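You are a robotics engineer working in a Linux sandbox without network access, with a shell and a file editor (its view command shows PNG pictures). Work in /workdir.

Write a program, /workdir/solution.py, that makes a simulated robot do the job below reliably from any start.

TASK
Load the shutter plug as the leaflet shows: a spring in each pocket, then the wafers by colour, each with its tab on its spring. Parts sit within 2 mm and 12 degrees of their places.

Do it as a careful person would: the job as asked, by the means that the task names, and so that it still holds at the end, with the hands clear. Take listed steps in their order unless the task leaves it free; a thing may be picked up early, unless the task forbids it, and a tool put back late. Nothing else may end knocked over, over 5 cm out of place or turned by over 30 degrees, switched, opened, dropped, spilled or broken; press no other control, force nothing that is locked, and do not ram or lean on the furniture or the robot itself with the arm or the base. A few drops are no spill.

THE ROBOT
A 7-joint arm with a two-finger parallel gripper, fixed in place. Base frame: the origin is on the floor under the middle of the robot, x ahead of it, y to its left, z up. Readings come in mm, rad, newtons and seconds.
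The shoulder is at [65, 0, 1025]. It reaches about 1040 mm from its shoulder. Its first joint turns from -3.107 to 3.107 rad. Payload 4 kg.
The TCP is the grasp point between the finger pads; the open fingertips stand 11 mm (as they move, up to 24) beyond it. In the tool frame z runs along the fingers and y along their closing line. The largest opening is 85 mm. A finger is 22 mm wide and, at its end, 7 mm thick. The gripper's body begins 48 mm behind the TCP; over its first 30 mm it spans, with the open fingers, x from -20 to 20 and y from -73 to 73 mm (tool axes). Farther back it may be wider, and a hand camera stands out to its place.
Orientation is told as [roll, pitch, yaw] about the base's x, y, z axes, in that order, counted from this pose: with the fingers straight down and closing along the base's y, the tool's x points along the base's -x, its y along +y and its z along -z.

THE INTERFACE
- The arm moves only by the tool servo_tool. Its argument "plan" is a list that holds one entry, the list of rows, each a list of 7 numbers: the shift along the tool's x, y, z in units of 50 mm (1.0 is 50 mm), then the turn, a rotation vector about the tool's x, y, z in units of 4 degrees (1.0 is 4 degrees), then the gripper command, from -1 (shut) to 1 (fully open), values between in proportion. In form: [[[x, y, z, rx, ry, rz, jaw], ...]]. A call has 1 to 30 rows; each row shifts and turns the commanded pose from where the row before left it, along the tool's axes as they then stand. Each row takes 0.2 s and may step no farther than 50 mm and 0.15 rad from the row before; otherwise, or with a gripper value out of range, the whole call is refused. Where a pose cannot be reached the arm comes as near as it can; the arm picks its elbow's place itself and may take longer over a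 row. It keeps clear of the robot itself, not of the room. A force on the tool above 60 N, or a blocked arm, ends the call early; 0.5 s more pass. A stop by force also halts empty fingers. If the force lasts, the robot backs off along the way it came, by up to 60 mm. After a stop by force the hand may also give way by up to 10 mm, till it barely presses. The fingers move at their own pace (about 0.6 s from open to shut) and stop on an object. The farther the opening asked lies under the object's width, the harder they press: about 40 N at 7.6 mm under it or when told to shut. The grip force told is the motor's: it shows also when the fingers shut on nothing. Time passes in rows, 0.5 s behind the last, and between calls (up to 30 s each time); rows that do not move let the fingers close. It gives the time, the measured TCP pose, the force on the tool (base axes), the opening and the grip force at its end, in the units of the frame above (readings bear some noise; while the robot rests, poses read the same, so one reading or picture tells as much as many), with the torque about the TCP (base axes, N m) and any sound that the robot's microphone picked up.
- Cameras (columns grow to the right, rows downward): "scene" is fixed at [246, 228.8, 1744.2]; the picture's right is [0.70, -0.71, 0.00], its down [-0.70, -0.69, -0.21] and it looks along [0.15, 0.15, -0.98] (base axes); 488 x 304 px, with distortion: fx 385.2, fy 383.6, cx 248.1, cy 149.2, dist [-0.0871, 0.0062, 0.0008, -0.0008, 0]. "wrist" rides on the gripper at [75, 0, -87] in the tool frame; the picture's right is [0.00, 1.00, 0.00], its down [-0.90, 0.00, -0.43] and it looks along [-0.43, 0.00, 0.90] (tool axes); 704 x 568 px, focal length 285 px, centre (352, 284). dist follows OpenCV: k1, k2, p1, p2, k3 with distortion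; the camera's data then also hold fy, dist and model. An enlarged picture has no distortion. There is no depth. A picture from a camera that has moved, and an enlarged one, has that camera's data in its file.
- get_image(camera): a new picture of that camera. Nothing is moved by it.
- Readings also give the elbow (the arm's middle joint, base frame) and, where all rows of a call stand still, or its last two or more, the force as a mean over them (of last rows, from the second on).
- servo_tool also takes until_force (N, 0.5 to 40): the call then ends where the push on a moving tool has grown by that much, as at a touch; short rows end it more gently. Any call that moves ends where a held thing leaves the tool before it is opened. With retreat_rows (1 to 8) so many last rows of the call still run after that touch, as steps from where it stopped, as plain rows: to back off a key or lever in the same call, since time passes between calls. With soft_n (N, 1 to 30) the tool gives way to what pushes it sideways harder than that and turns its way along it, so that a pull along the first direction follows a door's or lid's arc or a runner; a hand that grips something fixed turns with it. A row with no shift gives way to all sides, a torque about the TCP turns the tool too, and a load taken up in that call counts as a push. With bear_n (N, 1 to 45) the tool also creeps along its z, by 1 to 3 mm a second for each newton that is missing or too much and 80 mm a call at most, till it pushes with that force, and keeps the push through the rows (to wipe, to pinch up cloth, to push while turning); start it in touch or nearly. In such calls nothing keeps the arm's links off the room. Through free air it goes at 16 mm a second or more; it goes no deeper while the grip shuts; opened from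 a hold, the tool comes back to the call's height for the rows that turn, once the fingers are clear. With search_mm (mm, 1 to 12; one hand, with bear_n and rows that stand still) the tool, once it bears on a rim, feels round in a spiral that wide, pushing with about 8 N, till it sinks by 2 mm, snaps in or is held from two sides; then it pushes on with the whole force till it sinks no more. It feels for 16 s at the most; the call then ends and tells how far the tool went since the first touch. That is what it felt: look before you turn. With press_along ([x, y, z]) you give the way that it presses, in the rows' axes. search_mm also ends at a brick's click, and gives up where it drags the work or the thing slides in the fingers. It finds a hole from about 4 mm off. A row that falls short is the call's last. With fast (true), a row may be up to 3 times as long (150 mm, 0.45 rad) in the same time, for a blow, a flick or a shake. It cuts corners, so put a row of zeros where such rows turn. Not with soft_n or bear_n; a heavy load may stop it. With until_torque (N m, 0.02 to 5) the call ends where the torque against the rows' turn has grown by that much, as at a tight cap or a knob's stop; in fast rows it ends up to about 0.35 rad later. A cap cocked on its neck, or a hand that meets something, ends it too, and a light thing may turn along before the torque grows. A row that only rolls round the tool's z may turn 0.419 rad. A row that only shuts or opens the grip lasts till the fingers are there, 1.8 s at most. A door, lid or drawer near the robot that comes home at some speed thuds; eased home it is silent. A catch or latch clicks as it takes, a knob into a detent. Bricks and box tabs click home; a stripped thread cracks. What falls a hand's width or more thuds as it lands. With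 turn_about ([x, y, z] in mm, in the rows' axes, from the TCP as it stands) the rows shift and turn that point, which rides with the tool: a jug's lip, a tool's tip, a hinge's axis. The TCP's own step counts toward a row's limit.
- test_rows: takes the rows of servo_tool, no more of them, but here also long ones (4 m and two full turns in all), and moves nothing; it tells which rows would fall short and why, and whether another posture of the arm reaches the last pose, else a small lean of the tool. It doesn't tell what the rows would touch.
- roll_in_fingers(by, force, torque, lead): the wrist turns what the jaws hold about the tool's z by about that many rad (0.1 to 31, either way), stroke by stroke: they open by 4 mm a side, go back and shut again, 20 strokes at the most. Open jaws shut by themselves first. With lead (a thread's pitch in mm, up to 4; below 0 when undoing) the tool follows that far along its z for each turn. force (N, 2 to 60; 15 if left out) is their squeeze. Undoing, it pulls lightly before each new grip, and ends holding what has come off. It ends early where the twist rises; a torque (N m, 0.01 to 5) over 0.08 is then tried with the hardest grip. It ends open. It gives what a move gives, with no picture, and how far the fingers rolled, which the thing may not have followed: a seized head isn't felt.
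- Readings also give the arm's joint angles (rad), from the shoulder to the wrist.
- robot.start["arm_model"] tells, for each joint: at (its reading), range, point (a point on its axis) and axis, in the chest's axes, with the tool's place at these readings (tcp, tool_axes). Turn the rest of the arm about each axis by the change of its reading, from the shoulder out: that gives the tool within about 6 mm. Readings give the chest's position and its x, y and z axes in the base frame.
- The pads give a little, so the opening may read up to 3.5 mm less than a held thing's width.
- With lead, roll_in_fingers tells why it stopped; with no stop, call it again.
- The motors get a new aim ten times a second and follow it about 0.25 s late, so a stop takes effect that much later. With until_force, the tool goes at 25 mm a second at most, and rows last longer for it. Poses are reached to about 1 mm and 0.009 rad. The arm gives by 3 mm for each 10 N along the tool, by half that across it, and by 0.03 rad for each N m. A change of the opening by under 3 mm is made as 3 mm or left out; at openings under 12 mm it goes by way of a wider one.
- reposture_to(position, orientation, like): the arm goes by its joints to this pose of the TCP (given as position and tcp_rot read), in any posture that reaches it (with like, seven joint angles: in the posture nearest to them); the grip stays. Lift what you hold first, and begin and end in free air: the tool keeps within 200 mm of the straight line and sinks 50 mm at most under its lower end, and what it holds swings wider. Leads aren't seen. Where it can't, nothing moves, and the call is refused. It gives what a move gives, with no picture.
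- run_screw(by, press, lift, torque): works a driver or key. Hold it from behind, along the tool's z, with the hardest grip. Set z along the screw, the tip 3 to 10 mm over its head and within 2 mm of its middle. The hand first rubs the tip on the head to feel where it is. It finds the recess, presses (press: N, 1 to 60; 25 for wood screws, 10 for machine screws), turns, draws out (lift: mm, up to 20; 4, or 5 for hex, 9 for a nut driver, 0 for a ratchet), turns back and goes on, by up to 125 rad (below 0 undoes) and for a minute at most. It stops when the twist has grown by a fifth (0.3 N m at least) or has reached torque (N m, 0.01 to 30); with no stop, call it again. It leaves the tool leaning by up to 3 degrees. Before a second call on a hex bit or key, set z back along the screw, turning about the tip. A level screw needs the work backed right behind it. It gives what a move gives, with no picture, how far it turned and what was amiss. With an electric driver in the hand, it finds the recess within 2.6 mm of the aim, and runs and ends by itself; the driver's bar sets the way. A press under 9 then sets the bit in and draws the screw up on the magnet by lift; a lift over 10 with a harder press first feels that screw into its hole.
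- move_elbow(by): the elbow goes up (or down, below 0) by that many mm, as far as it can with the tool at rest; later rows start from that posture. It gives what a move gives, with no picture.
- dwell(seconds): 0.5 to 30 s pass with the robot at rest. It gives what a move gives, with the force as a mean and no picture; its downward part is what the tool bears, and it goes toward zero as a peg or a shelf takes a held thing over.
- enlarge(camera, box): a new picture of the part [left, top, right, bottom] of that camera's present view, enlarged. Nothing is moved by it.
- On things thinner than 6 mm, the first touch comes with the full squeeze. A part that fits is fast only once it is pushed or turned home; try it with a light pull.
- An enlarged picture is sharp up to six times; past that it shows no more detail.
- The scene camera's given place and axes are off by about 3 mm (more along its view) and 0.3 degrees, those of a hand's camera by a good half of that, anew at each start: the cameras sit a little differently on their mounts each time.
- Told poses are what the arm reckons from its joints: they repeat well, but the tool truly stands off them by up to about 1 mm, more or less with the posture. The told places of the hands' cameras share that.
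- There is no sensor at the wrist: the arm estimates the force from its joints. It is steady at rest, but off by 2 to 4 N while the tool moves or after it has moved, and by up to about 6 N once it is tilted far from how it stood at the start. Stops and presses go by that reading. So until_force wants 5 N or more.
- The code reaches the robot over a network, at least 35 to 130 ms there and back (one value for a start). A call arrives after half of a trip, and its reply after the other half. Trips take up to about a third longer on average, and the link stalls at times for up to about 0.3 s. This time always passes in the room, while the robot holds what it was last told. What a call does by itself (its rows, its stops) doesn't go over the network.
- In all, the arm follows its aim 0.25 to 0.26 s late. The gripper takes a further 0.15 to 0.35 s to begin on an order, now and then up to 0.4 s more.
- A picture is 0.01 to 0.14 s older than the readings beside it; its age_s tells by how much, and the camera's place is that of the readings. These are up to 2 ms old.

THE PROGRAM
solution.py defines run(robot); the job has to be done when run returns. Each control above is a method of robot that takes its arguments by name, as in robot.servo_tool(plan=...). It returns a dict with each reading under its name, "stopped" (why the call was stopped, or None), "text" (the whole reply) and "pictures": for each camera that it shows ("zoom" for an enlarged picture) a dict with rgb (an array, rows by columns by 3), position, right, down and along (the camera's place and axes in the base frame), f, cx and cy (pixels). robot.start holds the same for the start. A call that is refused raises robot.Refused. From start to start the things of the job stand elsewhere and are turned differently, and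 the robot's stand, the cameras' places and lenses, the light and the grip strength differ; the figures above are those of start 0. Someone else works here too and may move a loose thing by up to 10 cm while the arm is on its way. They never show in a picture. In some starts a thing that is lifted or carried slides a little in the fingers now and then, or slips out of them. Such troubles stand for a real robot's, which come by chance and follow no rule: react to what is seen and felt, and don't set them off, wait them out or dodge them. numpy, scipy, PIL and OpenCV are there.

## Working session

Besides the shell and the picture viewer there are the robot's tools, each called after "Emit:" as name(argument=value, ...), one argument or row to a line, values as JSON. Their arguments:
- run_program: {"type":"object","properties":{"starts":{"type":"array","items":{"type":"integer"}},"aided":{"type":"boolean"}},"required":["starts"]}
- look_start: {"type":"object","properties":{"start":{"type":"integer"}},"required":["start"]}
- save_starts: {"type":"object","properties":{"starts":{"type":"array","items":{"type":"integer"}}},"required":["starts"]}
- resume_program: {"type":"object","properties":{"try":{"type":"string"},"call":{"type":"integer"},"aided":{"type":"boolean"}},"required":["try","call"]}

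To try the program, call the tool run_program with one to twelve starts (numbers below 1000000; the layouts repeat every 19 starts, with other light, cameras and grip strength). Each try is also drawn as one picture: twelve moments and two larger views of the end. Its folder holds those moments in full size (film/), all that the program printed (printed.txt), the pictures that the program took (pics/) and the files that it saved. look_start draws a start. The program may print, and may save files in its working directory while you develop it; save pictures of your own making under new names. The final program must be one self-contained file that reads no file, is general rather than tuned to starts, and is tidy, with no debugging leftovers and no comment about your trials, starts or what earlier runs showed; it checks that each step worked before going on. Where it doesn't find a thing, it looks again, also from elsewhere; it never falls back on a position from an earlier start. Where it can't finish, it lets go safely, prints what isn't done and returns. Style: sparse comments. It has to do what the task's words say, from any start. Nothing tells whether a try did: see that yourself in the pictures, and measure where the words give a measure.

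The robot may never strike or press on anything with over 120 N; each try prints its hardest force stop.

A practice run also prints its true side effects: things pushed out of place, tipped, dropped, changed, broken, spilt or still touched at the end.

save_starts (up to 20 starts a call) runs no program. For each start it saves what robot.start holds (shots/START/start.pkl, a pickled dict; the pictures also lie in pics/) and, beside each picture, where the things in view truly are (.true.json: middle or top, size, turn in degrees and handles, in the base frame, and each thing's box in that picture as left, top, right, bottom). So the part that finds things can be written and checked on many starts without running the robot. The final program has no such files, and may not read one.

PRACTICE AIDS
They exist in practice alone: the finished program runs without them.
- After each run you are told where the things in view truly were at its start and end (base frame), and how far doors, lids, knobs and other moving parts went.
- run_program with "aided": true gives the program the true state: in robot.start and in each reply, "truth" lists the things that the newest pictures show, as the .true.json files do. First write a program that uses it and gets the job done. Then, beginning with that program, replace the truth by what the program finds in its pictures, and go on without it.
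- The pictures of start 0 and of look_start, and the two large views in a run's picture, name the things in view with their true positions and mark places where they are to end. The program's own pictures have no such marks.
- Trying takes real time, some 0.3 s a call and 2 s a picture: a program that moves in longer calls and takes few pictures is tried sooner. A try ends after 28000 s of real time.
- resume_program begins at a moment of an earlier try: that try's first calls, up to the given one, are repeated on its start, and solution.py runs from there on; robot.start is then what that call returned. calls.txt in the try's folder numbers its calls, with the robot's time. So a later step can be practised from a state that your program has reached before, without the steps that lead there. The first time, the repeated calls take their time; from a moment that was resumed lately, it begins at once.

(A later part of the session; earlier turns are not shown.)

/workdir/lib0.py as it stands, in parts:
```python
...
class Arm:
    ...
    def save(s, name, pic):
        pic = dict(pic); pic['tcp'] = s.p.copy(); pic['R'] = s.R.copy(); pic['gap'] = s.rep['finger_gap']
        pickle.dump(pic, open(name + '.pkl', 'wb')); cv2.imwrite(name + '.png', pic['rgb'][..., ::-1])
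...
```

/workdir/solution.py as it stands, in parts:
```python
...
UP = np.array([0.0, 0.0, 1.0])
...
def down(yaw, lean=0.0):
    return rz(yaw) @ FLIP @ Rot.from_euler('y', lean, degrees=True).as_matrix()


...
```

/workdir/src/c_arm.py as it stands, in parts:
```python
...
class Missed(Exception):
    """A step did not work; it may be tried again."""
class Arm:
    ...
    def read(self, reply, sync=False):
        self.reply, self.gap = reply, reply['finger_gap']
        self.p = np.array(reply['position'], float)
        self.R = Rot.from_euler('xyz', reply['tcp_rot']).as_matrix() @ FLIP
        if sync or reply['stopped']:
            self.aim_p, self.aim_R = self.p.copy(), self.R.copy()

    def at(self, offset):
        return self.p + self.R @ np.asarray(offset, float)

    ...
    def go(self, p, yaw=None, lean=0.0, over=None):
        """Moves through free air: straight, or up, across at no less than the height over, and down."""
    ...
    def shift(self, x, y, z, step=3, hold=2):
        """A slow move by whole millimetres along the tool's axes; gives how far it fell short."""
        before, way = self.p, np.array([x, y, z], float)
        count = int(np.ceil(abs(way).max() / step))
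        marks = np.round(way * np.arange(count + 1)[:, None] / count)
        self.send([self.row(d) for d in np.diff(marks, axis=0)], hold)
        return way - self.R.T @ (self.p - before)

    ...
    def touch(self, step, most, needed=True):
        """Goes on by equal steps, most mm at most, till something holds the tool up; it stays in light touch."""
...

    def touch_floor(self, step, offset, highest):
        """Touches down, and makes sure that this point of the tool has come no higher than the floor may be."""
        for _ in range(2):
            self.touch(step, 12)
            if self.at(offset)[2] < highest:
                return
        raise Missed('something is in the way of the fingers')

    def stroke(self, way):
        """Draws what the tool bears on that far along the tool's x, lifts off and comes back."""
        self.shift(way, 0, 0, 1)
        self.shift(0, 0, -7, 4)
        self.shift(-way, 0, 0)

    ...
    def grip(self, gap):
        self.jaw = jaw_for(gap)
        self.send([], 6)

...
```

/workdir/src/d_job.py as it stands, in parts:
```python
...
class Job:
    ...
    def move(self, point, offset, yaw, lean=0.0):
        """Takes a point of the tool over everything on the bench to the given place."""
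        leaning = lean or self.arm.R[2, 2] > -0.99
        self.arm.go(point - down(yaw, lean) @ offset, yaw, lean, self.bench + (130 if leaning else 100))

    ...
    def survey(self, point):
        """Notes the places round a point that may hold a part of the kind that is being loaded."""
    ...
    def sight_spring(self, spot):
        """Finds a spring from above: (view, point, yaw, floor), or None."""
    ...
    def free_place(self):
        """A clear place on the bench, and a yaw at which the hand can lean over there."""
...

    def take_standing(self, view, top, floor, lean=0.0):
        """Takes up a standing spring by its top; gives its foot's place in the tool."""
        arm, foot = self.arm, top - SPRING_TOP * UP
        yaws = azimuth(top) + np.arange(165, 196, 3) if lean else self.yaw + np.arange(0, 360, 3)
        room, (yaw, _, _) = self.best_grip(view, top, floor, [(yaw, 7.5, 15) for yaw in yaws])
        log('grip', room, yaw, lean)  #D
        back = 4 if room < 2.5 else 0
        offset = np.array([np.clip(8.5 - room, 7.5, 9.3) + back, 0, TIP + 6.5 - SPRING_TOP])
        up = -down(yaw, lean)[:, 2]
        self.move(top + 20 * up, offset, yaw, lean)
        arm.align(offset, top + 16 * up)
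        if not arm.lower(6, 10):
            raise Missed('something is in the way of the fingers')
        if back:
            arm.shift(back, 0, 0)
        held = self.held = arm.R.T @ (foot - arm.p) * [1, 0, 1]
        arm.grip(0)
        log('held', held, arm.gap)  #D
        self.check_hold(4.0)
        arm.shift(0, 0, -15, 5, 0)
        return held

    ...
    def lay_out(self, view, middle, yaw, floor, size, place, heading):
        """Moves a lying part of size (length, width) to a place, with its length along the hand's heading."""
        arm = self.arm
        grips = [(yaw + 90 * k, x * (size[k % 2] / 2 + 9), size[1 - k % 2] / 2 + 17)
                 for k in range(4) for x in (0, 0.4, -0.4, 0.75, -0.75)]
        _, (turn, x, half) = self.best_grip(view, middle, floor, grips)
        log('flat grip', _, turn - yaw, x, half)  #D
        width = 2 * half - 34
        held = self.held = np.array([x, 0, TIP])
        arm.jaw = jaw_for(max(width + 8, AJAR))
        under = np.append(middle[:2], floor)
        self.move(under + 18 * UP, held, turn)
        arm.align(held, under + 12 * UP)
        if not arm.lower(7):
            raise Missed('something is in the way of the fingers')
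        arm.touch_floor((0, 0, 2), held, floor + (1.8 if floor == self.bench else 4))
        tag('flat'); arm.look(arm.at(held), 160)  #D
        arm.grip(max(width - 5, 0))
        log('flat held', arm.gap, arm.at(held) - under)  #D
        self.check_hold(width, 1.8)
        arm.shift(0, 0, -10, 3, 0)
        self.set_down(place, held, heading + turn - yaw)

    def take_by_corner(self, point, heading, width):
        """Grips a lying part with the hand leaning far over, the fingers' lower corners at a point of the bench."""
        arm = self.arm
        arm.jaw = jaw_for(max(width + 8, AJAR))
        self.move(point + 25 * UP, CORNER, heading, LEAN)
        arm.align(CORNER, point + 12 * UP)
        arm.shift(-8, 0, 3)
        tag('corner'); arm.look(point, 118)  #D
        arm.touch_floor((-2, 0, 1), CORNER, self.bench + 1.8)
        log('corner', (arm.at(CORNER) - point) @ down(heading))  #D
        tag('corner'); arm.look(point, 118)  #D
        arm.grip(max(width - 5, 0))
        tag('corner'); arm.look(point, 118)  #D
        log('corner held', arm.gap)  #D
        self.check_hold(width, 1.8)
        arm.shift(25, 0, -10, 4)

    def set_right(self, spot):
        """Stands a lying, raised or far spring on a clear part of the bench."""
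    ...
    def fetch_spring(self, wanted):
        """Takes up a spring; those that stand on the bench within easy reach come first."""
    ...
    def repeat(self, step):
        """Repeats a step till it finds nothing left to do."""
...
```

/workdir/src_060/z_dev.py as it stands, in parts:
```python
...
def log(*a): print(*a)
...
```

```bash
cd /workdir && python3 - <<'E'
import glob,collections
for f in sorted(glob.glob(f'runs/067_start*/log.txt')):
    last=None; g=None
    L=open(f).read().split('\n')
    for i,l in enumerate(L):
        for k in ('held [','flat held','corner held'):
            if l.startswith(k): last=l
        if l.startswith('flat grip'): g=l
        if l.startswith('MISSED stopped') and 'left the tool' in l:
            print(f[9:17], last, '|', g if last.startswith('flat') else '', '|', l[18:26], l[l.index('one [')+4:][:22])
E
cat runs/067_start*/log.txt | grep "flat held" | awk '{print $3}' | sort -n | uniq -c
```

```text
start101 held [ 7.4  -0.   31.02] 4.0 |  | row 10:  [ 540.9  305.6 1019.5]
start101 flat held 0.0 [0.47 0.81 4.58] | flat grip 4 0 0.0 19.0 | row 3: t [531.4 312.8 792.5] 0.
start101 flat held 4.0 [0.6  0.55 0.98] | flat grip 4 180 0.0 19.0 | row 4: t [412.4 289.5 838.7] 0.
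start101 held [ 7.59  0.   31.55] 4.0 |  | row 4: t [353.9 349.1 766.8] 0.
start101 corner held 0.0 |  | row 3: t [490.4 351.3 785.2] 0.
start103 flat held 4.1 [ 0.29  0.57 -0.15] | flat grip 4 180 0.0 19.0 | row 7: t [422.4 469.8 841.2] 0.
start103 corner held 4.1 |  | row 6: t [524.1 240.4 780. ] 0.
start103 flat held 4.1 [-0.74 -0.6  -0.15] | flat grip 4 180 0.0 19.0 | row 4: t [318.5 485.  840.2] 0.
start103 held [ 6.18 -0.   30.18] 4.1 |  | row 4: t [417.8 611.9 870.5] 0.
start103 flat held 4.1 [ 0.34  0.89 -0.15] | flat grip 4 180 0.0 19.0 | row 3: t [372.1 476.6 799.8] 0.
start104 flat held 3.6 [ 0.45 -0.13  0.39] | flat grip 4 180 0.0 19.0 | row 4: t [372.5 403.6 771.6] 0.
start104 flat held 3.9 [ 0.11 -0.16 -0.31] | flat grip 4 180 0.0 19.0 | row 4: t [452.3 240.9 840.2] 0.
start104 corner held 3.9 |  | row 7: t [491.  202.2 781.9] 0.
start104 held [ 7.97  0.   31.04] 3.9 |  | row 13:  [ 378.   458.3 1025.9]
start104 corner held 3.9 |  | row 8: t [276.3 462.2 788.4] 0.
start106 flat held 4.0 [0.3  0.15 0.04] | flat grip 4 180 0.0 19.0 | row 7: t [322.8 287.3 840.7] 0.
start107 corner held 4.0 |  | row 8: t [359.7 291.  788.7] 0.
start112 flat held 4.0 [-0.2   0.24 -0.01] | flat grip 4 180 0.0 19.0 | row 5: t [469.4 355.2 838.8] 0.
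start114 flat held 4.0 [-0.44  0.43 -0.29] | flat grip 4 180 0.0 19.0 | row 27:  [450.7 301.3 840.7] 0.
      5 0.0
      1 3.5
      1 3.6
      9 3.8
     10 3.9
     58 4.0
     38 4.1
      1 11.1
```

```bash
cd /workdir && python3 - <<'E'
import glob,re,numpy as np,collections
z=collections.defaultdict(list)
for f in sorted(glob.glob('runs/0[3-6]*_start*/log.txt')):
    for l in open(f):
        if l.startswith('flat held') and 'tilt' not in l and '[' in l: z[f].append(float(l.strip().rstrip(']').split()[-1].strip('[')))
        if l.startswith('corner ['): z[f+'c'].append(-float(l.strip().rstrip(']').split()[-1].strip('[')))
for f,v in z.items():
    if max(v)>1.2: print(f,np.round(v,1))
b=[]
for f in sorted(glob.glob('runs/0[5-6]*_start*/log.txt')):
    fits=[float(re.findall(r'[\d.]+',l)[2]) for l in open(f) if l.startswith('fit (')]
    if len(fits)>=2: b.append(np.mean(fits[:2])-776)
print(len(b), np.min(b), np.max(b), np.mean(b), np.std(b))
E
```

```text
runs/032_start1/log.txt [ 0.1  0.2 -2.9  0.3 -0.1 -4.1  0.1  0.  -0.1 -0.2  1.6  0.2  1.8  1.4
  1.8  1.8 -0.6  1.9  0.1  0.7  0.1  0.1]
runs/032_start14/log.txt [-0.2 -0.6  0.3 -0.   0.2 -0.3  0.2  0.1 -0.6 -0.3 -0.  -0.1 -0.3 -0.
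  1.1  1.7  1.8  1.8  1.5  2.   1.7  1.8 -1.6  0.8  1.   1.5  1.1]
runs/032_start5/log.txt [-0.3 -0.2 -0.2 -0.2  1.5 -0.4 -0.6 -0.2]
runs/033_start11/log.txt [ 0.3 -0.2  1.8  1.9  0.5  1.9  1.9  1.1  1.8  1.9  2.   1.8  2.   1.8
  1.8  2. ]
runs/033_start5/log.txtc [ 0.1 -0.3 -0.2 -0.   0.  -0.1 -0.1 -0.  16.8 20.   0.   0. ]
runs/066_start101/log.txt [1.  0.9 0.9 0.9 1.1 1.  1.  1.  1.3 1.1]
runs/066_start101/log.txtc [ 0.4  0.   0.2  0.1  1.7 -0.   1.5  0.1  0.1]
runs/066_start115/log.txt [-0.3  3.4 -0.5]
runs/067_start101/log.txt [0.8 1.1 0.8 1.1 0.9 4.6 1.  1.1 1.1 1.1]
runs/067_start101/log.txtc [0.3 0.2 0.4 0.2 1.8 3.3 0.4 0.4]
runs/067_start115/log.txt [-0.3 -0.5 -0.3 -0.4 -0.3 -0.4 -0.4 -0.4 -0.2  3.3]
74 -1.5650000000000546 1.2150000000000318 -0.021621621621615784 0.5729169720210796
```

```bash
cd /workdir && python3 - <<'E'
p='/workdir/src/c_arm.py'; s=open(p).read()
a=s.index("    def touch_floor"); b=s.index("    def stroke")
s=s[:a]+'''    def touch_floor(self, step, offset, floor, slack=3):
        """Brings a point of the tool down on a floor of about known height; a touch that comes early is tried again."""
        self.touch(step, 12)
        if self.at(offset)[2] > floor + 1.2:
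            self.touch(step, 12)
        if self.at(offset)[2] > floor + slack:
            raise Missed('something is in the way of the fingers')

'''+s[b:]
open(p,'w').write(s)
p='/workdir/src/d_job.py'; s=open(p).read()
s=s.replace("held, floor + (1.8 if floor == self.bench else 4))","held, floor, 3 if floor == self.bench else 5)")
s=s.replace("CORNER, self.bench + 1.8)","CORNER, self.bench)")
open(p,'w').write(s)
E
cat > src/x_lie.py <<'E'


def work(self):
    a = self.arm
    self.repeat(self.get_bearings)
    n = [int(abs(a.mount[1]) * 100)]
    def step():
        if a.reply['t'] > 1300: return False
        held = self.fetch_spring(6)
        keep = self.spots
        p, heading = self.free_place(); self.spots = []
        yaw = heading + 10 * (n[0] % 5 - 2)
        self.move(p + 35 * UP, held, yaw)
        a.go(p + 25 * UP - down(yaw, 40) @ held, yaw, 40)
        a.go(p + 7 * UP - down(yaw, 40) @ held); a.grip(14); a.shift(0, 0, -20, 5)
        self.survey(p); near = sorted(self.spots, key=lambda s: np.linalg.norm(s - p)); self.spots = keep
        n[0] += 1
        if near:
            log('BEGIN')
            self.set_right(near[0])
            found = self.sight_spring(self.spots[0])
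            log('RESULT', 'gone' if not found else 'standing' if found[2] is None else 'lying')
        return True
    self.repeat(step)
Job.work = work
E
./build.sh src/x_lie.py; awk 'length>120' solution.py | grep -v '#D$'
```

```text
1844 solution.py
    pickle.dump(dict(f=v.f[0], cx=v.c[0] + .5, cy=v.c[1] + .5, at=v.at, axes=v.axes, p=self.p, R=self.R, mount=self.mount, gap=self.gap), open(name + '.pkl', 'wb'))
    out = sys.stdout; sys.stdout = open('log.txt', 'w', buffering=1); np.set_printoptions(suppress=True, precision=2, linewidth=200, legacy='1.25')
```

Emit:
run_program(
  starts=[101,108,109,110,111,115,117,118,119,120,121,122],
)

```text
start 101: the program ran to its end; ended at 1375 s after 825 calls; force stops 0; side effects: none; picture: runs/068_start101/film.png
truly, at the start (base frame, mm): wafer spring middle [404.0, 448.0, 746.0], turned 2.0 degrees; copper wafer middle [577.0, 134.0, 763.0], turned -61.0 degrees; steel wafer middle [550.0, 183.0, 763.0], turned -61.0 degrees; copper wafer middle [564.0, 159.0, 763.0], turned -61.0 degrees; brass wafer middle [509.0, 256.0, 763.0], turned -61.0 degrees; wafer holder middle [542.0, 194.0, 749.0], turned -61.0 degrees; shutter plug middle [601.0, 354.0, 776.0], turned -45.0 degrees; spring holder middle [460.0, 453.0, 750.0], turned -45.0 degrees
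truly, at the end (base frame, mm): wafer spring middle [374.0, 338.0, 742.0], turned -135.0 degrees; copper wafer middle [577.0, 134.0, 763.0], turned -61.0 degrees; brass wafer middle [522.0, 232.0, 763.0], turned -61.0 degrees; steel wafer middle [550.0, 183.0, 763.0], turned -61.0 degrees; steel wafer middle [536.0, 207.0, 763.0], turned -61.0 degrees; copper wafer middle [564.0, 159.0, 763.0], turned -61.0 degrees; brass wafer middle [509.0, 256.0, 763.0], turned -61.0 degrees; spring holder middle [460.0, 453.0, 750.0], turned -45.0 degrees; shutter plug middle [601.0, 354.0, 776.0], turned -45.0 degrees; wafer holder middle [542.0, 194.0, 749.0], turned -61.0 degrees

start 108: the program ran to its end; ended at 1396 s after 802 calls; force stops 1, the hardest at 60 N; side effects: none; picture: runs/068_start108/film.png
truly, at the start (base frame, mm): brass wafer middle [558.0, 290.0, 763.0], turned -76.0 degrees; wafer spring middle [254.0, 414.0, 746.0], turned -50.0 degrees; steel wafer middle [565.0, 263.0, 763.0], turned -76.0 degrees; wafer spring middle [269.0, 373.0, 746.0], turned 161.0 degrees; wafer spring middle [324.0, 419.0, 746.0], turned -4.0 degrees; brass wafer middle [551.0, 317.0, 763.0], turned -76.0 degrees; wafer holder middle [567.0, 249.0, 749.0], turned -76.0 degrees; shutter plug middle [424.0, 389.0, 776.0], turned -45.0 degrees
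truly, at the end (base frame, mm): copper wafer middle [585.0, 181.0, 763.0], turned -76.0 degrees; steel wafer middle [572.0, 236.0, 763.0], turned -76.0 degrees; steel wafer middle [565.0, 263.0, 763.0], turned -76.0 degrees; copper wafer middle [578.0, 208.0, 763.0], turned -76.0 degrees; wafer holder middle [567.0, 249.0, 749.0], turned -76.0 degrees; shutter plug middle [424.0, 389.0, 776.0], turned -45.0 degrees

start 109: the program ran to its end; ended at 1350 s after 797 calls; force stops 0; side effects: none; picture: runs/068_start109/film.png
truly, at the start (base frame, mm): brass wafer middle [379.0, 256.0, 763.0], turned -29.0 degrees; spring holder middle [319.0, 456.0, 750.0], turned -45.0 degrees; shutter plug middle [460.0, 354.0, 776.0], turned -45.0 degrees; wafer holder middle [440.0, 221.0, 749.0], turned -29.0 degrees; leaflet middle [584.0, 556.0, 873.0], turned -43.0 degrees
truly, at the end (base frame, mm): copper wafer middle [502.0, 188.0, 763.0], turned -29.0 degrees; brass wafer middle [404.0, 243.0, 763.0], turned -29.0 degrees; steel wafer middle [453.0, 215.0, 763.0], turned -29.0 degrees; steel wafer middle [428.0, 229.0, 763.0], turned -29.0 degrees; wafer spring middle [322.0, 314.0, 742.0], turned 46.0 degrees; copper wafer middle [477.0, 202.0, 763.0], turned -29.0 degrees; brass wafer middle [379.0, 256.0, 763.0], turned -29.0 degrees; wafer holder middle [440.0, 221.0, 749.0], turned -29.0 degrees; shutter plug middle [460.0, 354.0, 776.0], turned -45.0 degrees

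start 110: the program ran to its end; ended at 1408 s after 849 calls; force stops 0; side effects: none; picture: runs/068_start110/film.png
truly, at the start (base frame, mm): copper wafer middle [494.0, 129.0, 763.0], turned -31.0 degrees; brass wafer middle [398.0, 187.0, 763.0], turned -31.0 degrees; wafer spring middle [337.0, 493.0, 746.0], turned 49.0 degrees; steel wafer middle [446.0, 158.0, 763.0], turned -31.0 degrees; wafer spring middle [309.0, 411.0, 746.0], turned 70.0 degrees; steel wafer middle [422.0, 173.0, 763.0], turned -31.0 degrees; wafer spring middle [301.0, 387.0, 746.0], turned -99.0 degrees; copper wafer middle [470.0, 144.0, 763.0], turned -31.0 degrees; brass wafer middle [374.0, 202.0, 763.0], turned -31.0 degrees; shutter plug middle [460.0, 354.0, 776.0], turned -45.0 degrees; wafer holder middle [433.0, 164.0, 749.0], turned -31.0 degrees; leaflet middle [551.0, 513.0, 873.0], turned -48.0 degrees; spring holder middle [318.0, 453.0, 750.0], turned -45.0 degrees
truly, at the end (base frame, mm): copper wafer middle [494.0, 129.0, 763.0], turned -31.0 degrees; wafer spring middle [464.0, 246.0, 742.0], turned 45.0 degrees; brass wafer middle [398.0, 187.0, 763.0], turned -31.0 degrees; wafer spring middle [503.0, 225.0, 742.0], turned 53.0 degrees; steel wafer middle [446.0, 158.0, 763.0], turned -31.0 degrees; steel wafer middle [422.0, 173.0, 763.0], turned -31.0 degrees; copper wafer middle [470.0, 144.0, 763.0], turned -31.0 degrees; brass wafer middle [374.0, 202.0, 763.0], turned -31.0 degrees; spring holder middle [318.0, 453.0, 750.0], turned -45.0 degrees; shutter plug middle [460.0, 354.0, 776.0], turned -45.0 degrees; wafer holder middle [433.0, 164.0, 749.0], turned -31.0 degrees; leaflet middle [551.0, 513.0, 873.0], turned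 -48.0 degrees

start 111: the program ran to its end; ended at 1354 s after 804 calls; force stops 0; side effects: none; picture: runs/068_start111/film.png
truly, at the start (base frame, mm): copper wafer middle [715.0, 322.0, 763.0], turned -43.0 degrees; brass wafer middle [634.0, 398.0, 763.0], turned -43.0 degrees; steel wafer middle [674.0, 360.0, 763.0], turned -43.0 degrees; steel wafer middle [654.0, 379.0, 763.0], turned -43.0 degrees; copper wafer middle [695.0, 341.0, 763.0], turned -43.0 degrees; brass wafer middle [613.0, 417.0, 763.0], turned -43.0 degrees; spring holder middle [309.0, 372.0, 750.0], turned -41.0 degrees; shutter plug middle [460.0, 424.0, 776.0], turned -45.0 degrees; wafer holder middle [663.0, 369.0, 749.0], turned -43.0 degrees; leaflet middle [543.0, 692.0, 873.0], turned -43.0 degrees
truly, at the end (base frame, mm): wafer spring middle [291.0, 619.0, 746.0], turned 119.0 degrees; wafer spring middle [268.0, 589.0, 746.0], turned 127.0 degrees; wafer spring middle [380.0, 540.0, 746.0], turned -70.0 degrees; wafer spring middle [382.0, 278.0, 742.0], turned -136.0 degrees; wafer spring middle [425.0, 492.0, 742.0], turned -137.0 degrees; spring holder middle [309.0, 372.0, 750.0], turned -41.0 degrees; shutter plug middle [460.0, 424.0, 776.0], turned -45.0 degrees; wafer holder middle [663.0, 369.0, 749.0], turned -43.0 degrees

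start 115: the program ran to its end; ended at 1329 s after 802 calls; force stops 0; side effects: lp spring3 on the floor; picture: runs/068_start115/film.png
truly, at the start (base frame, mm): brass wafer middle [490.0, 280.0, 763.0], turned -65.0 degrees; steel wafer middle [514.0, 229.0, 763.0], turned -65.0 degrees; steel wafer middle [502.0, 254.0, 763.0], turned -65.0 degrees; copper wafer middle [526.0, 204.0, 763.0], turned -65.0 degrees; brass wafer middle [478.0, 305.0, 763.0], turned -65.0 degrees; shutter plug middle [460.0, 424.0, 776.0], turned -45.0 degrees; spring holder middle [318.0, 523.0, 750.0], turned -45.0 degrees; wafer holder middle [507.0, 241.0, 749.0], turned -65.0 degrees
truly, at the end (base frame, mm): wafer spring middle [228.0, 544.0, 746.0], turned -117.0 degrees; copper wafer middle [538.0, 178.0, 763.0], turned -65.0 degrees; brass wafer middle [490.0, 280.0, 763.0], turned -65.0 degrees; steel wafer middle [514.0, 229.0, 763.0], turned -65.0 degrees; steel wafer middle [502.0, 254.0, 763.0], turned -65.0 degrees; copper wafer middle [526.0, 204.0, 763.0], turned -65.0 degrees; brass wafer middle [478.0, 305.0, 763.0], turned -65.0 degrees; shutter plug middle [460.0, 424.0, 776.0], turned -45.0 degrees; spring holder middle [318.0, 523.0, 750.0], turned -45.0 degrees; wafer holder middle [507.0, 241.0, 749.0], turned -65.0 degrees

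start 117: the program ran to its end; ended at 1391 s after 839 calls; force stops 0; side effects: none; picture: runs/068_start117/film.png
truly, at the start (base frame, mm): copper wafer middle [599.0, 186.0, 763.0], turned -27.0 degrees; brass wafer middle [499.0, 237.0, 763.0], turned -27.0 degrees; steel wafer middle [549.0, 212.0, 763.0], turned -27.0 degrees; steel wafer middle [524.0, 224.0, 763.0], turned -27.0 degrees; copper wafer middle [574.0, 199.0, 763.0], turned -27.0 degrees; brass wafer middle [474.0, 249.0, 763.0], turned -27.0 degrees; spring holder middle [389.0, 453.0, 750.0], turned -45.0 degrees
truly, at the end (base frame, mm): copper wafer middle [599.0, 186.0, 763.0], turned -27.0 degrees; brass wafer middle [499.0, 237.0, 763.0], turned -27.0 degrees; steel wafer middle [549.0, 212.0, 763.0], turned -27.0 degrees; steel wafer middle [524.0, 224.0, 763.0], turned -27.0 degrees; copper wafer middle [574.0, 199.0, 763.0], turned -27.0 degrees; brass wafer middle [474.0, 249.0, 763.0], turned -27.0 degrees; shutter plug middle [530.0, 354.0, 776.0], turned -45.0 degrees; wafer holder middle [536.0, 217.0, 749.0], turned -27.0 degrees; spring holder middle [389.0, 453.0, 750.0], turned -45.0 degrees

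start 118: the program ran to its end; ended at 1409 s after 826 calls; force stops 0; side effects: none; picture: runs/068_start118/film.png
truly, at the start (base frame, mm): copper wafer middle [494.0, 148.0, 763.0], turned -44.0 degrees; brass wafer middle [413.0, 225.0, 763.0], turned -44.0 degrees; steel wafer middle [453.0, 187.0, 763.0], turned -44.0 degrees; copper wafer middle [474.0, 167.0, 763.0], turned -44.0 degrees; brass wafer middle [393.0, 245.0, 763.0], turned -44.0 degrees; spring holder middle [305.0, 450.0, 750.0], turned -47.0 degrees
truly, at the end (base frame, mm): wafer spring middle [254.0, 471.0, 746.0], turned 26.0 degrees; copper wafer middle [494.0, 148.0, 763.0], turned -44.0 degrees; wafer spring middle [305.0, 504.0, 746.0], turned -91.0 degrees; brass wafer middle [413.0, 225.0, 763.0], turned -44.0 degrees; steel wafer middle [453.0, 187.0, 763.0], turned -44.0 degrees; steel wafer middle [433.0, 206.0, 763.0], turned -44.0 degrees; copper wafer middle [474.0, 167.0, 763.0], turned -44.0 degrees; brass wafer middle [393.0, 245.0, 763.0], turned -44.0 degrees; wafer holder middle [442.0, 195.0, 749.0], turned -44.0 degrees; shutter plug middle [460.0, 354.0, 776.0], turned -45.0 degrees; leaflet middle [559.0, 499.0, 873.0], turned -59.0 degrees; spring holder middle [305.0, 450.0, 750.0], turned -47.0 degrees

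start 119: the program ran to its end; ended at 1325 s after 806 calls; force stops 0; side effects: none; picture: runs/068_start119/film.png
truly, at the start (base frame, mm): copper wafer middle [696.0, 278.0, 763.0], turned -23.0 degrees; brass wafer middle [593.0, 322.0, 763.0], turned -23.0 degrees; steel wafer middle [645.0, 300.0, 763.0], turned -23.0 degrees; steel wafer middle [619.0, 311.0, 763.0], turned -23.0 degrees; copper wafer middle [671.0, 289.0, 763.0], turned -23.0 degrees; brass wafer middle [568.0, 333.0, 763.0], turned -23.0 degrees; shutter plug middle [566.0, 460.0, 776.0], turned -45.0 degrees; spring holder middle [424.0, 559.0, 750.0], turned -45.0 degrees; wafer holder middle [632.0, 305.0, 749.0], turned -23.0 degrees
truly, at the end (base frame, mm): copper wafer middle [696.0, 278.0, 763.0], turned -23.0 degrees; wafer spring middle [450.0, 607.0, 746.0], turned 177.0 degrees; brass wafer middle [593.0, 322.0, 763.0], turned -23.0 degrees; steel wafer middle [645.0, 300.0, 763.0], turned -23.0 degrees; wafer spring middle [477.0, 588.0, 746.0], turned -121.0 degrees; steel wafer middle [619.0, 311.0, 763.0], turned -23.0 degrees; wafer spring middle [424.0, 349.0, 742.0], turned -133.0 degrees; copper wafer middle [671.0, 289.0, 763.0], turned -23.0 degrees; brass wafer middle [568.0, 333.0, 763.0], turned -23.0 degrees; shutter plug middle [566.0, 460.0, 776.0], turned -45.0 degrees; wafer holder middle [632.0, 305.0, 749.0], turned -23.0 degrees; spring holder middle [424.0, 559.0, 750.0], turned -45.0 degrees

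start 120: the program ran to its end; ended at 1362 s after 800 calls; force stops 0; side effects: none; picture: runs/068_start120/film.png
truly, at the start (base frame, mm): 
truly, at the end (base frame, mm): copper wafer middle [577.0, 134.0, 763.0], turned -61.0 degrees; wafer spring middle [478.0, 516.0, 746.0], turned 160.0 degrees; brass wafer middle [522.0, 232.0, 763.0], turned -61.0 degrees; wafer spring middle [489.0, 491.0, 746.0], turned -66.0 degrees; steel wafer middle [550.0, 183.0, 763.0], turned -61.0 degrees; steel wafer middle [536.0, 207.0, 763.0], turned -61.0 degrees; wafer spring middle [401.0, 240.0, 742.0], turned 42.0 degrees; copper wafer middle [564.0, 159.0, 763.0], turned -61.0 degrees; brass wafer middle [509.0, 256.0, 763.0], turned -61.0 degrees; wafer holder middle [542.0, 194.0, 749.0], turned -61.0 degrees; shutter plug middle [601.0, 354.0, 776.0], turned -45.0 degrees; spring holder middle [460.0, 453.0, 750.0], turned -45.0 degrees

start 121: the program ran to its end; ended at 1412 s after 832 calls; force stops 0; side effects: none; picture: runs/068_start121/film.png
truly, at the start (base frame, mm): copper wafer middle [476.0, 252.0, 763.0], turned -48.0 degrees; brass wafer middle [401.0, 335.0, 763.0], turned -48.0 degrees; steel wafer middle [438.0, 293.0, 763.0], turned -48.0 degrees; steel wafer middle [420.0, 314.0, 763.0], turned -48.0 degrees; copper wafer middle [457.0, 272.0, 763.0], turned -48.0 degrees; wafer holder middle [428.0, 303.0, 749.0], turned -48.0 degrees; shutter plug middle [495.0, 460.0, 776.0], turned -45.0 degrees; spring holder middle [354.0, 559.0, 750.0], turned -45.0 degrees
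truly, at the end (base frame, mm): copper wafer middle [476.0, 252.0, 763.0], turned -48.0 degrees; brass wafer middle [401.0, 335.0, 763.0], turned -48.0 degrees; steel wafer middle [438.0, 293.0, 763.0], turned -48.0 degrees; steel wafer middle [420.0, 314.0, 763.0], turned -48.0 degrees; copper wafer middle [457.0, 272.0, 763.0], turned -48.0 degrees; brass wafer middle [382.0, 356.0, 763.0], turned -48.0 degrees; wafer holder middle [428.0, 303.0, 749.0], turned -48.0 degrees; shutter plug middle [495.0, 460.0, 776.0], turned -45.0 degrees; leaflet middle [669.0, 514.0, 873.0], turned -38.0 degrees; spring holder middle [354.0, 559.0, 750.0], turned -45.0 degrees

start 122: the program ran to its end; ended at 1433 s after 871 calls; force stops 0; side effects: none; picture: runs/068_start122/film.png
truly, at the start (base frame, mm): wafer spring middle [271.0, 677.0, 746.0], turned 120.0 degrees; copper wafer middle [621.0, 317.0, 763.0], turned -13.0 degrees; brass wafer middle [512.0, 342.0, 763.0], turned -13.0 degrees; steel wafer middle [567.0, 329.0, 763.0], turned -13.0 degrees; steel wafer middle [539.0, 336.0, 763.0], turned -13.0 degrees; copper wafer middle [594.0, 323.0, 763.0], turned -13.0 degrees; brass wafer middle [485.0, 348.0, 763.0], turned -13.0 degrees; spring holder middle [388.0, 405.0, 750.0], turned -34.0 degrees; wafer holder middle [553.0, 331.0, 749.0], turned -13.0 degrees; shutter plug middle [530.0, 495.0, 776.0], turned -45.0 degrees
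truly, at the end (base frame, mm): wafer spring middle [484.0, 410.0, 742.0], turned 180.0 degrees; copper wafer middle [621.0, 317.0, 763.0], turned -13.0 degrees; brass wafer middle [512.0, 342.0, 763.0], turned -13.0 degrees; wafer spring middle [285.0, 486.0, 742.0], turned -152.0 degrees; steel wafer middle [567.0, 329.0, 763.0], turned -13.0 degrees; wafer spring middle [435.0, 471.0, 742.0], turned -114.0 degrees; steel wafer middle [539.0, 336.0, 763.0], turned -13.0 degrees; copper wafer middle [594.0, 323.0, 763.0], turned -13.0 degrees; brass wafer middle [485.0, 348.0, 763.0], turned -13.0 degrees; wafer holder middle [553.0, 331.0, 749.0], turned -13.0 degrees; spring holder middle [388.0, 405.0, 750.0], turned -34.0 degrees; shutter plug middle [530.0, 495.0, 776.0], turned -45.0 degrees
```

```bash
cd /workdir; cat runs/068_start*/log.txt | grep "^RESULT" | sort | uniq -c; cat runs/068_start*/log.txt | grep "flat held" | awk '{print int($3+0.5)}' | sort -n | uniq -c;  cat runs/068_start*/log.txt | grep "corner held" | awk '{print int($3+0.5)}' | sort -n | uniq -c; python3 - <<'E'
import glob,collections
for f in sorted(glob.glob(f'runs/068_start*/log.txt')):
    last=None; g=None
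    L=open(f).read().split('\n')
    for i,l in enumerate(L):
        for k in ('held [','flat held','corner held'):
            if l.startswith(k): last=l
        if l.startswith('flat grip'): g=l
        if l.startswith('MISSED'):
            print(f[9:17], i, last, '|', l[7:50], l[l.index(' [')+1:][:28])
E
tail -45 runs/068_start115/log.txt
```

```text
    101 RESULT standing
      5 0
      1 3
    115 4
      1 0
    104 4
start101 26 held [ 6.98 -0.   30.18] 4.0 | stopped in row 13: the held thing left the  [ 534.   288.9 1046.2] 0.0 [
start101 201 flat held 4.0 [0.07 0.27 1.16] | stopped in row 3: the held thing left the t [451.4 317.9 798.8] 0.0 [0.7
start101 333 held [ 7.61 -0.   30.44] 4.0 | stopped in row 3: the held thing left the t [413.2 376.5 767.3] 0.0 [0.6
start101 369 flat held 4.0 [0.4  0.48 1.16] | stopped in row 4: the held thing left the t [374.  338.7 771.4] 2.0 [0.5
start101 409 flat held 0.0 [0.08 0.21 0.56] | the fingers do not hold the part [506.5 331 [506.5 331.3 763.7] 0.0 [0.2
start101 518 flat held 4.0 [0.22 0.14 0.96] | stopped in row 4: the held thing left the t [511.3 334.4 771.6] 0.0 [0.4
start101 566 flat held 4.0 [ 0.77 -0.15  0.96] | something is in the way of the fingers [461 [461.9 380.7 762. ] 14.0 [1.
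start108 71 held [ 7.74 -0.   30.19] 4.2 | stopped in row 6: the held thing left the t [357.9 319.1 956.4] 0.0 [0.4
start108 106 flat held 4.2 [ 0.41  0.18 -0.01] | stopped in row 17: the held thing left the  [327.8 287.5 839.9] 0.0 [0.5
start108 288 flat held 4.2 [ 0.07  0.13 -0.21] | stopped in row 14: the held thing left the  [382.8 255.3 839.6] 0.0 [0.2
start108 322 flat held 0.0 [1.34 0.69 3.09] | the fingers do not hold the part [412.4 249 [412.4 249.3 767.1] 0.0 [0.1
start108 325 flat held 0.0 [1.34 0.69 3.09] | stopped in row 3: the held thing left the t [411.8 248.1 788. ] 0.0 [0.1
start108 465 held [ 7.81  0.   30.81] 4.2 | stopped in row 1: the force on the tool pas [303.1 365.6 767.3] 0.0 [0.7
start109 88 flat held 3.6 [0.85 1.25 0.67] | stopped in row 4: the held thing left the t [321.7 314.9 771.7] 0.0 [0.6
start110 105 corner held 4.1 | stopped in row 9: the held thing left the t [513.1 214.  785.8] 0.0 [-0.
start110 155 flat held 4.1 [ 0.58 -0.12 -0.02] | something is in the way of the fingers [453 [453.3 258.4 766.9] 14.5 [1.
start110 226 held [ 7.56 -0.   30.96] 4.1 | stopped in row 3: the held thing left the t [222.4 333.7 908.8] 0.0 [0.2
start110 379 corner held 4.1 | stopped in row 8: the held thing left the t [354.3 271.8 788.6] 0.0 [0.9
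start110 539 corner held 4.1 | stopped in row 10: the held thing left the  [267.4 371.9 790.3] 0.0 [0.7
start111 88 flat held 0.0 [ 0.35  0.05 -0.14] | the fingers do not hold the part [435.1 330 [435.1 330.3 764.4] 0.0 [0.4
start115 413 flat held 0.0 [ 0.37  0.9  -0.67] | the fingers do not hold the part [391.  284 [391.  284.3 763.9] 0.0 [0.2
start119 183 flat held 0.0 [ 0.54  0.09 -0.32] | the fingers do not hold the part [488.2 392 [488.2 392.5 764. ] 0.0 [0.8
start120 138 flat held 3.2 [0.35 0.96 0.42] | stopped in row 4: the held thing left the t [453.7 330.8 771.1] 0.0 [0.8
start120 188 corner held 0.0 | the fingers do not hold the part [546.5 304 [546.5 304.3 758.8] 0.0 [0.0
start122 80 held [ 7.33 -0.   30.01] 4.1 | stopped in row 12: the held thing left the  [478.9 427.5 852.9] 0.0 [1.0
start122 220 flat held 4.1 [ 0.09  0.13 -0.31] | stopped in row 4: the held thing left the t [436.3 467.8 841. ] 0.0 [0.7
start122 258 flat held 4.1 [ 0.6   0.23 -0.31] | stopped in row 4: the held thing left the t [283.6 486.7 773.3] 0.0 [0.9
start122 390 held [ 7.99  0.   30.91] 4.1 | stopped in row 3: the held thing left the t [519.7 248.3 806.4] 0.0 [0.0
start122 473 held [ 7.29  0.   29.59] 4.1 | stopped in row 1: the held thing left the t [520.2 248.1 795.8] 0.0 [0.2
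held [ 7.39 -0.   31.02] 4.1
      [v122_over t=1214.0]
      [v123_tile t=1230.8]
spot [  49.79 -143.17  -28.  ]
BEGIN
      [v124_over t=1233.8]
free [ -40. -156.  -36.] -45.06567406622227
      [v125_sight t=1236.1]
ring [396.09 284.93 750.77] 0.0 coil [393.71 287.17 742.57] 120 0.108
flat grip 4 180 0.0 19.0
lower 7 0.3 [394.2 287.5 769.7] [-1.7, 0.9, 1.6]
touch 0.1 [394.1 287.6 767.8] [-1.6, 1.7, 0.9]
touch -0.2 [393.3 287.8 765.5] [-1.3, 1.3, 1.7]
touch 0.7 [393.8 287.6 764.4] [-0.8, 2.7, 3.3]
touch 2.7 [393.8 287.6 764.4] [-1.7, 1.4, 8.1]
      [v126_flat t=1257.3]
flat held 4.1 [-0.14 -0.08 -0.37]
      [v127_down t=1270.7]
touch -0.1 [320.  343.2 767.9] [-1.0, 2.0, 2.1]
touch 0.9 [320.  342.4 766.9] [0.6, 1.7, 2.5]
touch 0.6 [320.5 342.6 764.6] [1.0, 0.8, 1.0]
touch 2.1 [320.7 342.7 764.1] [0.2, -0.2, 6.3]
set down [ 0.4  -0.17 -0.47]
      [v128_sight t=1284.5]
ring [317.98 343.91 750.77] 0.01 coil [321.05 342.42 742.57] 135 0.112
      [v129_corner t=1296.2]
touch -0.3 [332.7 331.4 761.2] [-1.3, 1.0, 0.6]
touch 0.2 [332.5 331.2 759.5] [-0.9, -0.5, 1.8]
touch 2.4 [332.6 331.2 759.4] [-1.1, -1.1, 7.3]
corner [0.85 0.14 0.22]
      [v130_corner t=1300.9]
      [v131_corner t=1303.1]
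corner held 4.1
      [v132_down t=1309.7]
touch 0.0 [311.9 351.1 770.1] [0.9, -0.4, 1.8]
touch -0.2 [312.9 351.  768. ] [0.1, -0.2, 2.9]
touch -0.0 [312.9 351.2 766.1] [-0.9, 0.0, 2.4]
touch 1.4 [313.2 351.  765.6] [-1.2, 1.4, 4.8]
set down [ 1.25 -0.12 -0.6 ]
      [v133_sight t=1324.7]
ring [321.66 343.35 750.77] 0.83 coil [323.9  341.07 742.57] 135 0.035
RESULT standing
Done: six springs and six wafers are in.
      [v134_missed t=1326.6]
real time 969.3762431144714
```

```bash
cd /workdir && python3 - <<'E'
from PIL import Image, ImageDraw
import re,glob
fs=[]
for d in sorted(glob.glob('runs/068_start*')):
    L=open(f'{d}/log.txt').read().split('\n')
    for i,l in enumerate(L):
        if l.startswith('flat held 0') or l.startswith('flat held 3.2') or l.startswith('flat held 3.6'):
            fs.append(f'{d}/'+re.search(r'v\d+_\w+',L[i-1]).group(0)+'.png')
        if l.startswith('corner held 0'):
            fs.append(f'{d}/'+re.search(r'v\d+_\w+',L[i-2]).group(0)+'.png')
print(fs)
W=Image.new('RGB',(440*4,355*3))
for i,f in enumerate(fs[:12]):
    im=Image.open(f).resize((440,355)); ImageDraw.Draw(im).text((3,3),f,fill='red'); W.paste(im,(440*(i%4),355*(i//4)))
W.save('/tmp/m.png')
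E
sed -n 455,475p runs/068_start108/log.txt; sed -n 312,326p runs/068_start108/log.txt; sed -n 400,425p runs/068_start115/log.txt; sed -n 558,570p runs/068_start101/log.txt;  sed -n 148,158p runs/068_start110/log.txt
```

```text
['runs/068_start101/v109_flat.png', 'runs/068_start108/v088_flat.png', 'runs/068_start109/v025_flat.png', 'runs/068_start111/v025_flat.png', 'runs/068_start115/v116_flat.png', 'runs/068_start119/v051_flat.png', 'runs/068_start120/v038_flat.png', 'runs/068_start120/v051_corner.png']
free [ -60.  -154.5  -36. ] 134.95475218306194
      [v123_sight t=1219.0]
ring [303.89 367.44 750.21] -0.02 coil [303.51 365.76 742.01] 123 0.101
flat grip 4 180 0.0 19.0
lower 7 -0.2 [303.9 365.  768. ] [-0.9, -2.6, 0.9]
touch 0.1 [303.7 365.1 766.1] [-0.6, -1.3, 0.6]
touch 0.0 [303.7 365.1 764. ] [-0.7, -0.4, 0.3]
touch 2.0 [303.8 365.2 764. ] [-1.1, -1.2, 4.3]
      [v124_flat t=1239.8]
   STOP 1241.1 stopped in row 1: the force on the tool passed its limit at 60 N (the readings are from after the stop); the commanded pose is now the measured one [303.1, 365.6, 767.3] 0.0
Trying again: stopped in row 1: the force on the tool passed its limit at 60 N (the readings are from after the stop); the commanded pose is now the measured one
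MISSED stopped in row 1: the force on the tool passed its limit at 60 N (the readings are from after the stop); the commanded pose is now the measured one [303.1 365.6 767.3] 0.0 [0.794, 0.735, -0.274, 1.869, 0.33, 0.585, 0.871]
   STOP 1241.1 stopped in row 1: the force on the tool passed its limit at 60 N (the readings are from after the stop); the commanded pose is now the measured one [303.1, 365.6, 767.3] 0.0
      [v125_missed t=1242.8]
      [v126_tile t=1248.0]
spot [-138.77 -102.33  -28.  ]
spot [ -70.87 -103.91  -28.  ]
spot [   4.77 -138.85  -28.  ]
spot [  9.39 -87.98 -28.  ]
      [v127_sight t=1249.9]
ring [303.03 362.79 750.21] -0.07 coil [301.07 364.48 742.01] 123 0.107
free [  80.  -104.5  -36. ] -45.045247816938044
      [v087_sight t=843.8]
ring [413.28 245.4  750.21] 0.02 coil [411.23 248.68 742.01] 135 0.111
flat grip 4 180 0.0 19.0
lower 7 0.1 [411.2 248.8 768.7] [-0.5, -3.1, 2.9]
touch 0.1 [411.1 249.  766.8] [-1.1, -2.0, 3.3]
touch 0.1 [411.2 249.2 764.8] [-0.8, -2.8, 2.4]
touch 1.6 [411.7 249.2 764.3] [-1.1, -3.5, 5.1]
      [v088_flat t=865.0]
flat held 0.0 [1.34 0.69 3.09]
Trying again: the fingers do not hold the part
MISSED the fingers do not hold the part [412.4 249.3 767.1] 0.0 [0.129, 0.86, -0.754, 1.892, 0.873, 0.75, 0.963]
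   STOP 868.7 stopped in row 3: the held thing left the tool; the commanded pose is now the measured one [411.8, 248.1, 788.0] 0.0
Trying again: stopped in row 3: the held thing left the tool; the commanded pose is now the measured one
MISSED stopped in row 3: the held thing left the tool; the commanded pose is now the measured one [411.8 248.1 788. ] 0.0 [0.103, 0.826, -0.794, 1.881, 0.826, 0.798, 1.002]
spot [  48.17 -149.62  -28.  ]
BEGIN
      [v114_over t=1151.8]
free [   0. -136.  -36.] 134.93432593377773
      [v115_sight t=1154.1]
ring [388.45 285.52 750.77] -0.05 coil [390.69 283.31 742.57] 153 0.107
flat grip 4 180 0.0 19.0
lower 7 -0.4 [391.1 283.2 769. ] [0.0, 1.3, 1.0]
touch 0.9 [390.8 283.3 767.9] [0.4, 1.4, 0.7]
touch 1.0 [391.1 283.2 766. ] [1.4, 1.1, 1.5]
touch 1.6 [391.3 283.1 764.6] [2.4, 2.4, 1.4]
      [v116_flat t=1174.9]
flat held 0.0 [ 0.37  0.9  -0.67]
Trying again: the fingers do not hold the part
MISSED the fingers do not hold the part [391.  284.3 763.9] 0.0 [0.209, 0.89, -0.789, 1.871, 0.902, 0.785, 1.168]
      [v117_missed t=1178.7]
      [v118_tile t=1187.1]
      [v119_tile t=1190.0]
      [v120_tile t=1192.0]
spot [-202.04 -126.34  -28.  ]
spot [-248.77  -79.26  -28.  ]
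      [v121_sight t=1193.8]
ring [227.09 478.85 750.77] 0.94 coil [230.   478.98 742.57] 0 0.036
grip 4 -45.06567406622227 0.0
lower 6 0.4 [232.2 473.8 781.3] [0.2, 0.4, 2.2]
lower 10 0.7 [232.5 473.9 771.6] [0.1, 0.1, 2.1]
touch 0.1 [473.3 367.7 764.9] [0.5, 0.1, -1.3]
touch 1.3 [473.6 367.9 764.1] [-1.4, 0.7, 1.4]
set down [1.07 0.61 0.96]
      [v148_sight t=1335.2]
ring [475.07 365.4  749.34] -0.01 coil [473.34 368.89 741.14] 135 0.111
      [v149_corner t=1352.1]
touch 2.0 [461.2 380.9 762.1] [-5.4, -1.7, 6.6]
touch 2.0 [461.9 380.7 762. ] [-5.9, -1.5, 7.5]
Trying again: something is in the way of the fingers
MISSED something is in the way of the fingers [461.9 380.7 762. ] 14.0 [1.644, 1.539, 0.986, 1.107, 0.051, 1.255, -2.011]
      [v150_missed t=1358.5]
      [v151_tile t=1371.2]
spot [-151.64 -117.16  -28.  ]
touch 1.9 [465. 246. 764.] [-2.5, 0.4, 5.6]
set down [ 0.07 -0.41 -0.32]
      [v044_sight t=387.3]
ring [467.76 245.16 750.52] 0.01 coil [464.81 246.74 742.32] 135 0.105
      [v045_corner t=404.3]
touch 1.5 [453.1 258.7 767.5] [-3.8, -1.7, 17.2]
touch 1.6 [453.3 258.4 766.9] [-4.6, -1.2, 20.1]
Trying again: something is in the way of the fingers
MISSED something is in the way of the fingers [453.3 258.4 766.9] 14.5 [1.78, 1.504, 1.066, 1.646, -0.07, 0.833, -1.944]
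      [v046_missed t=410.5]
      [v047_tile t=423.4]
```

View /tmp/m.png

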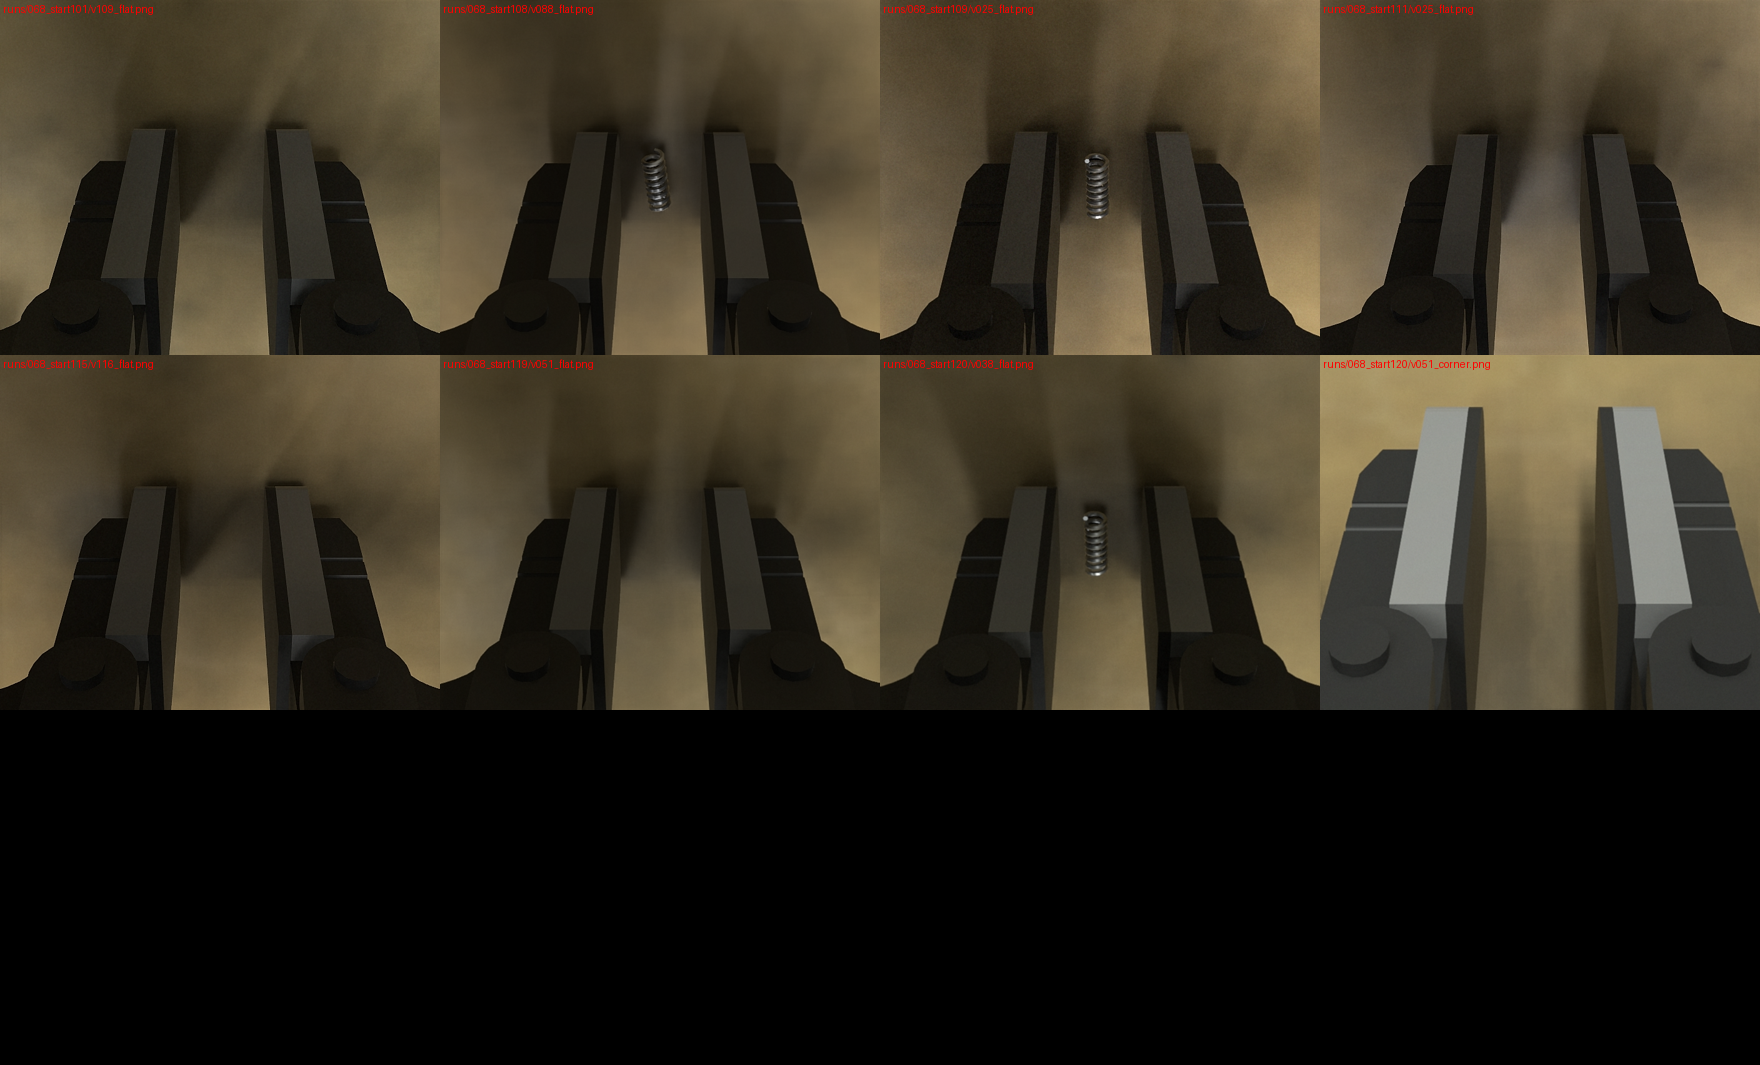

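```bash
cd /workdir && python3 - <<'E'
from PIL import Image, ImageDraw
fs=['runs/066_start101/v025_flat.png','runs/066_start102/v051_flat.png','runs/066_start104/v093_flat.png','runs/066_start105/v078_flat.png']
W=Image.new('RGB',(440*4,355))
for i,f in enumerate(fs[:12]):
    im=Image.open(f).resize((440,355)); ImageDraw.Draw(im).text((3,3),f,fill='red'); W.paste(im,(440*(i%4),355*(i//4)))
W.save('/tmp/m.png')
E
```

```text
(no output)
```

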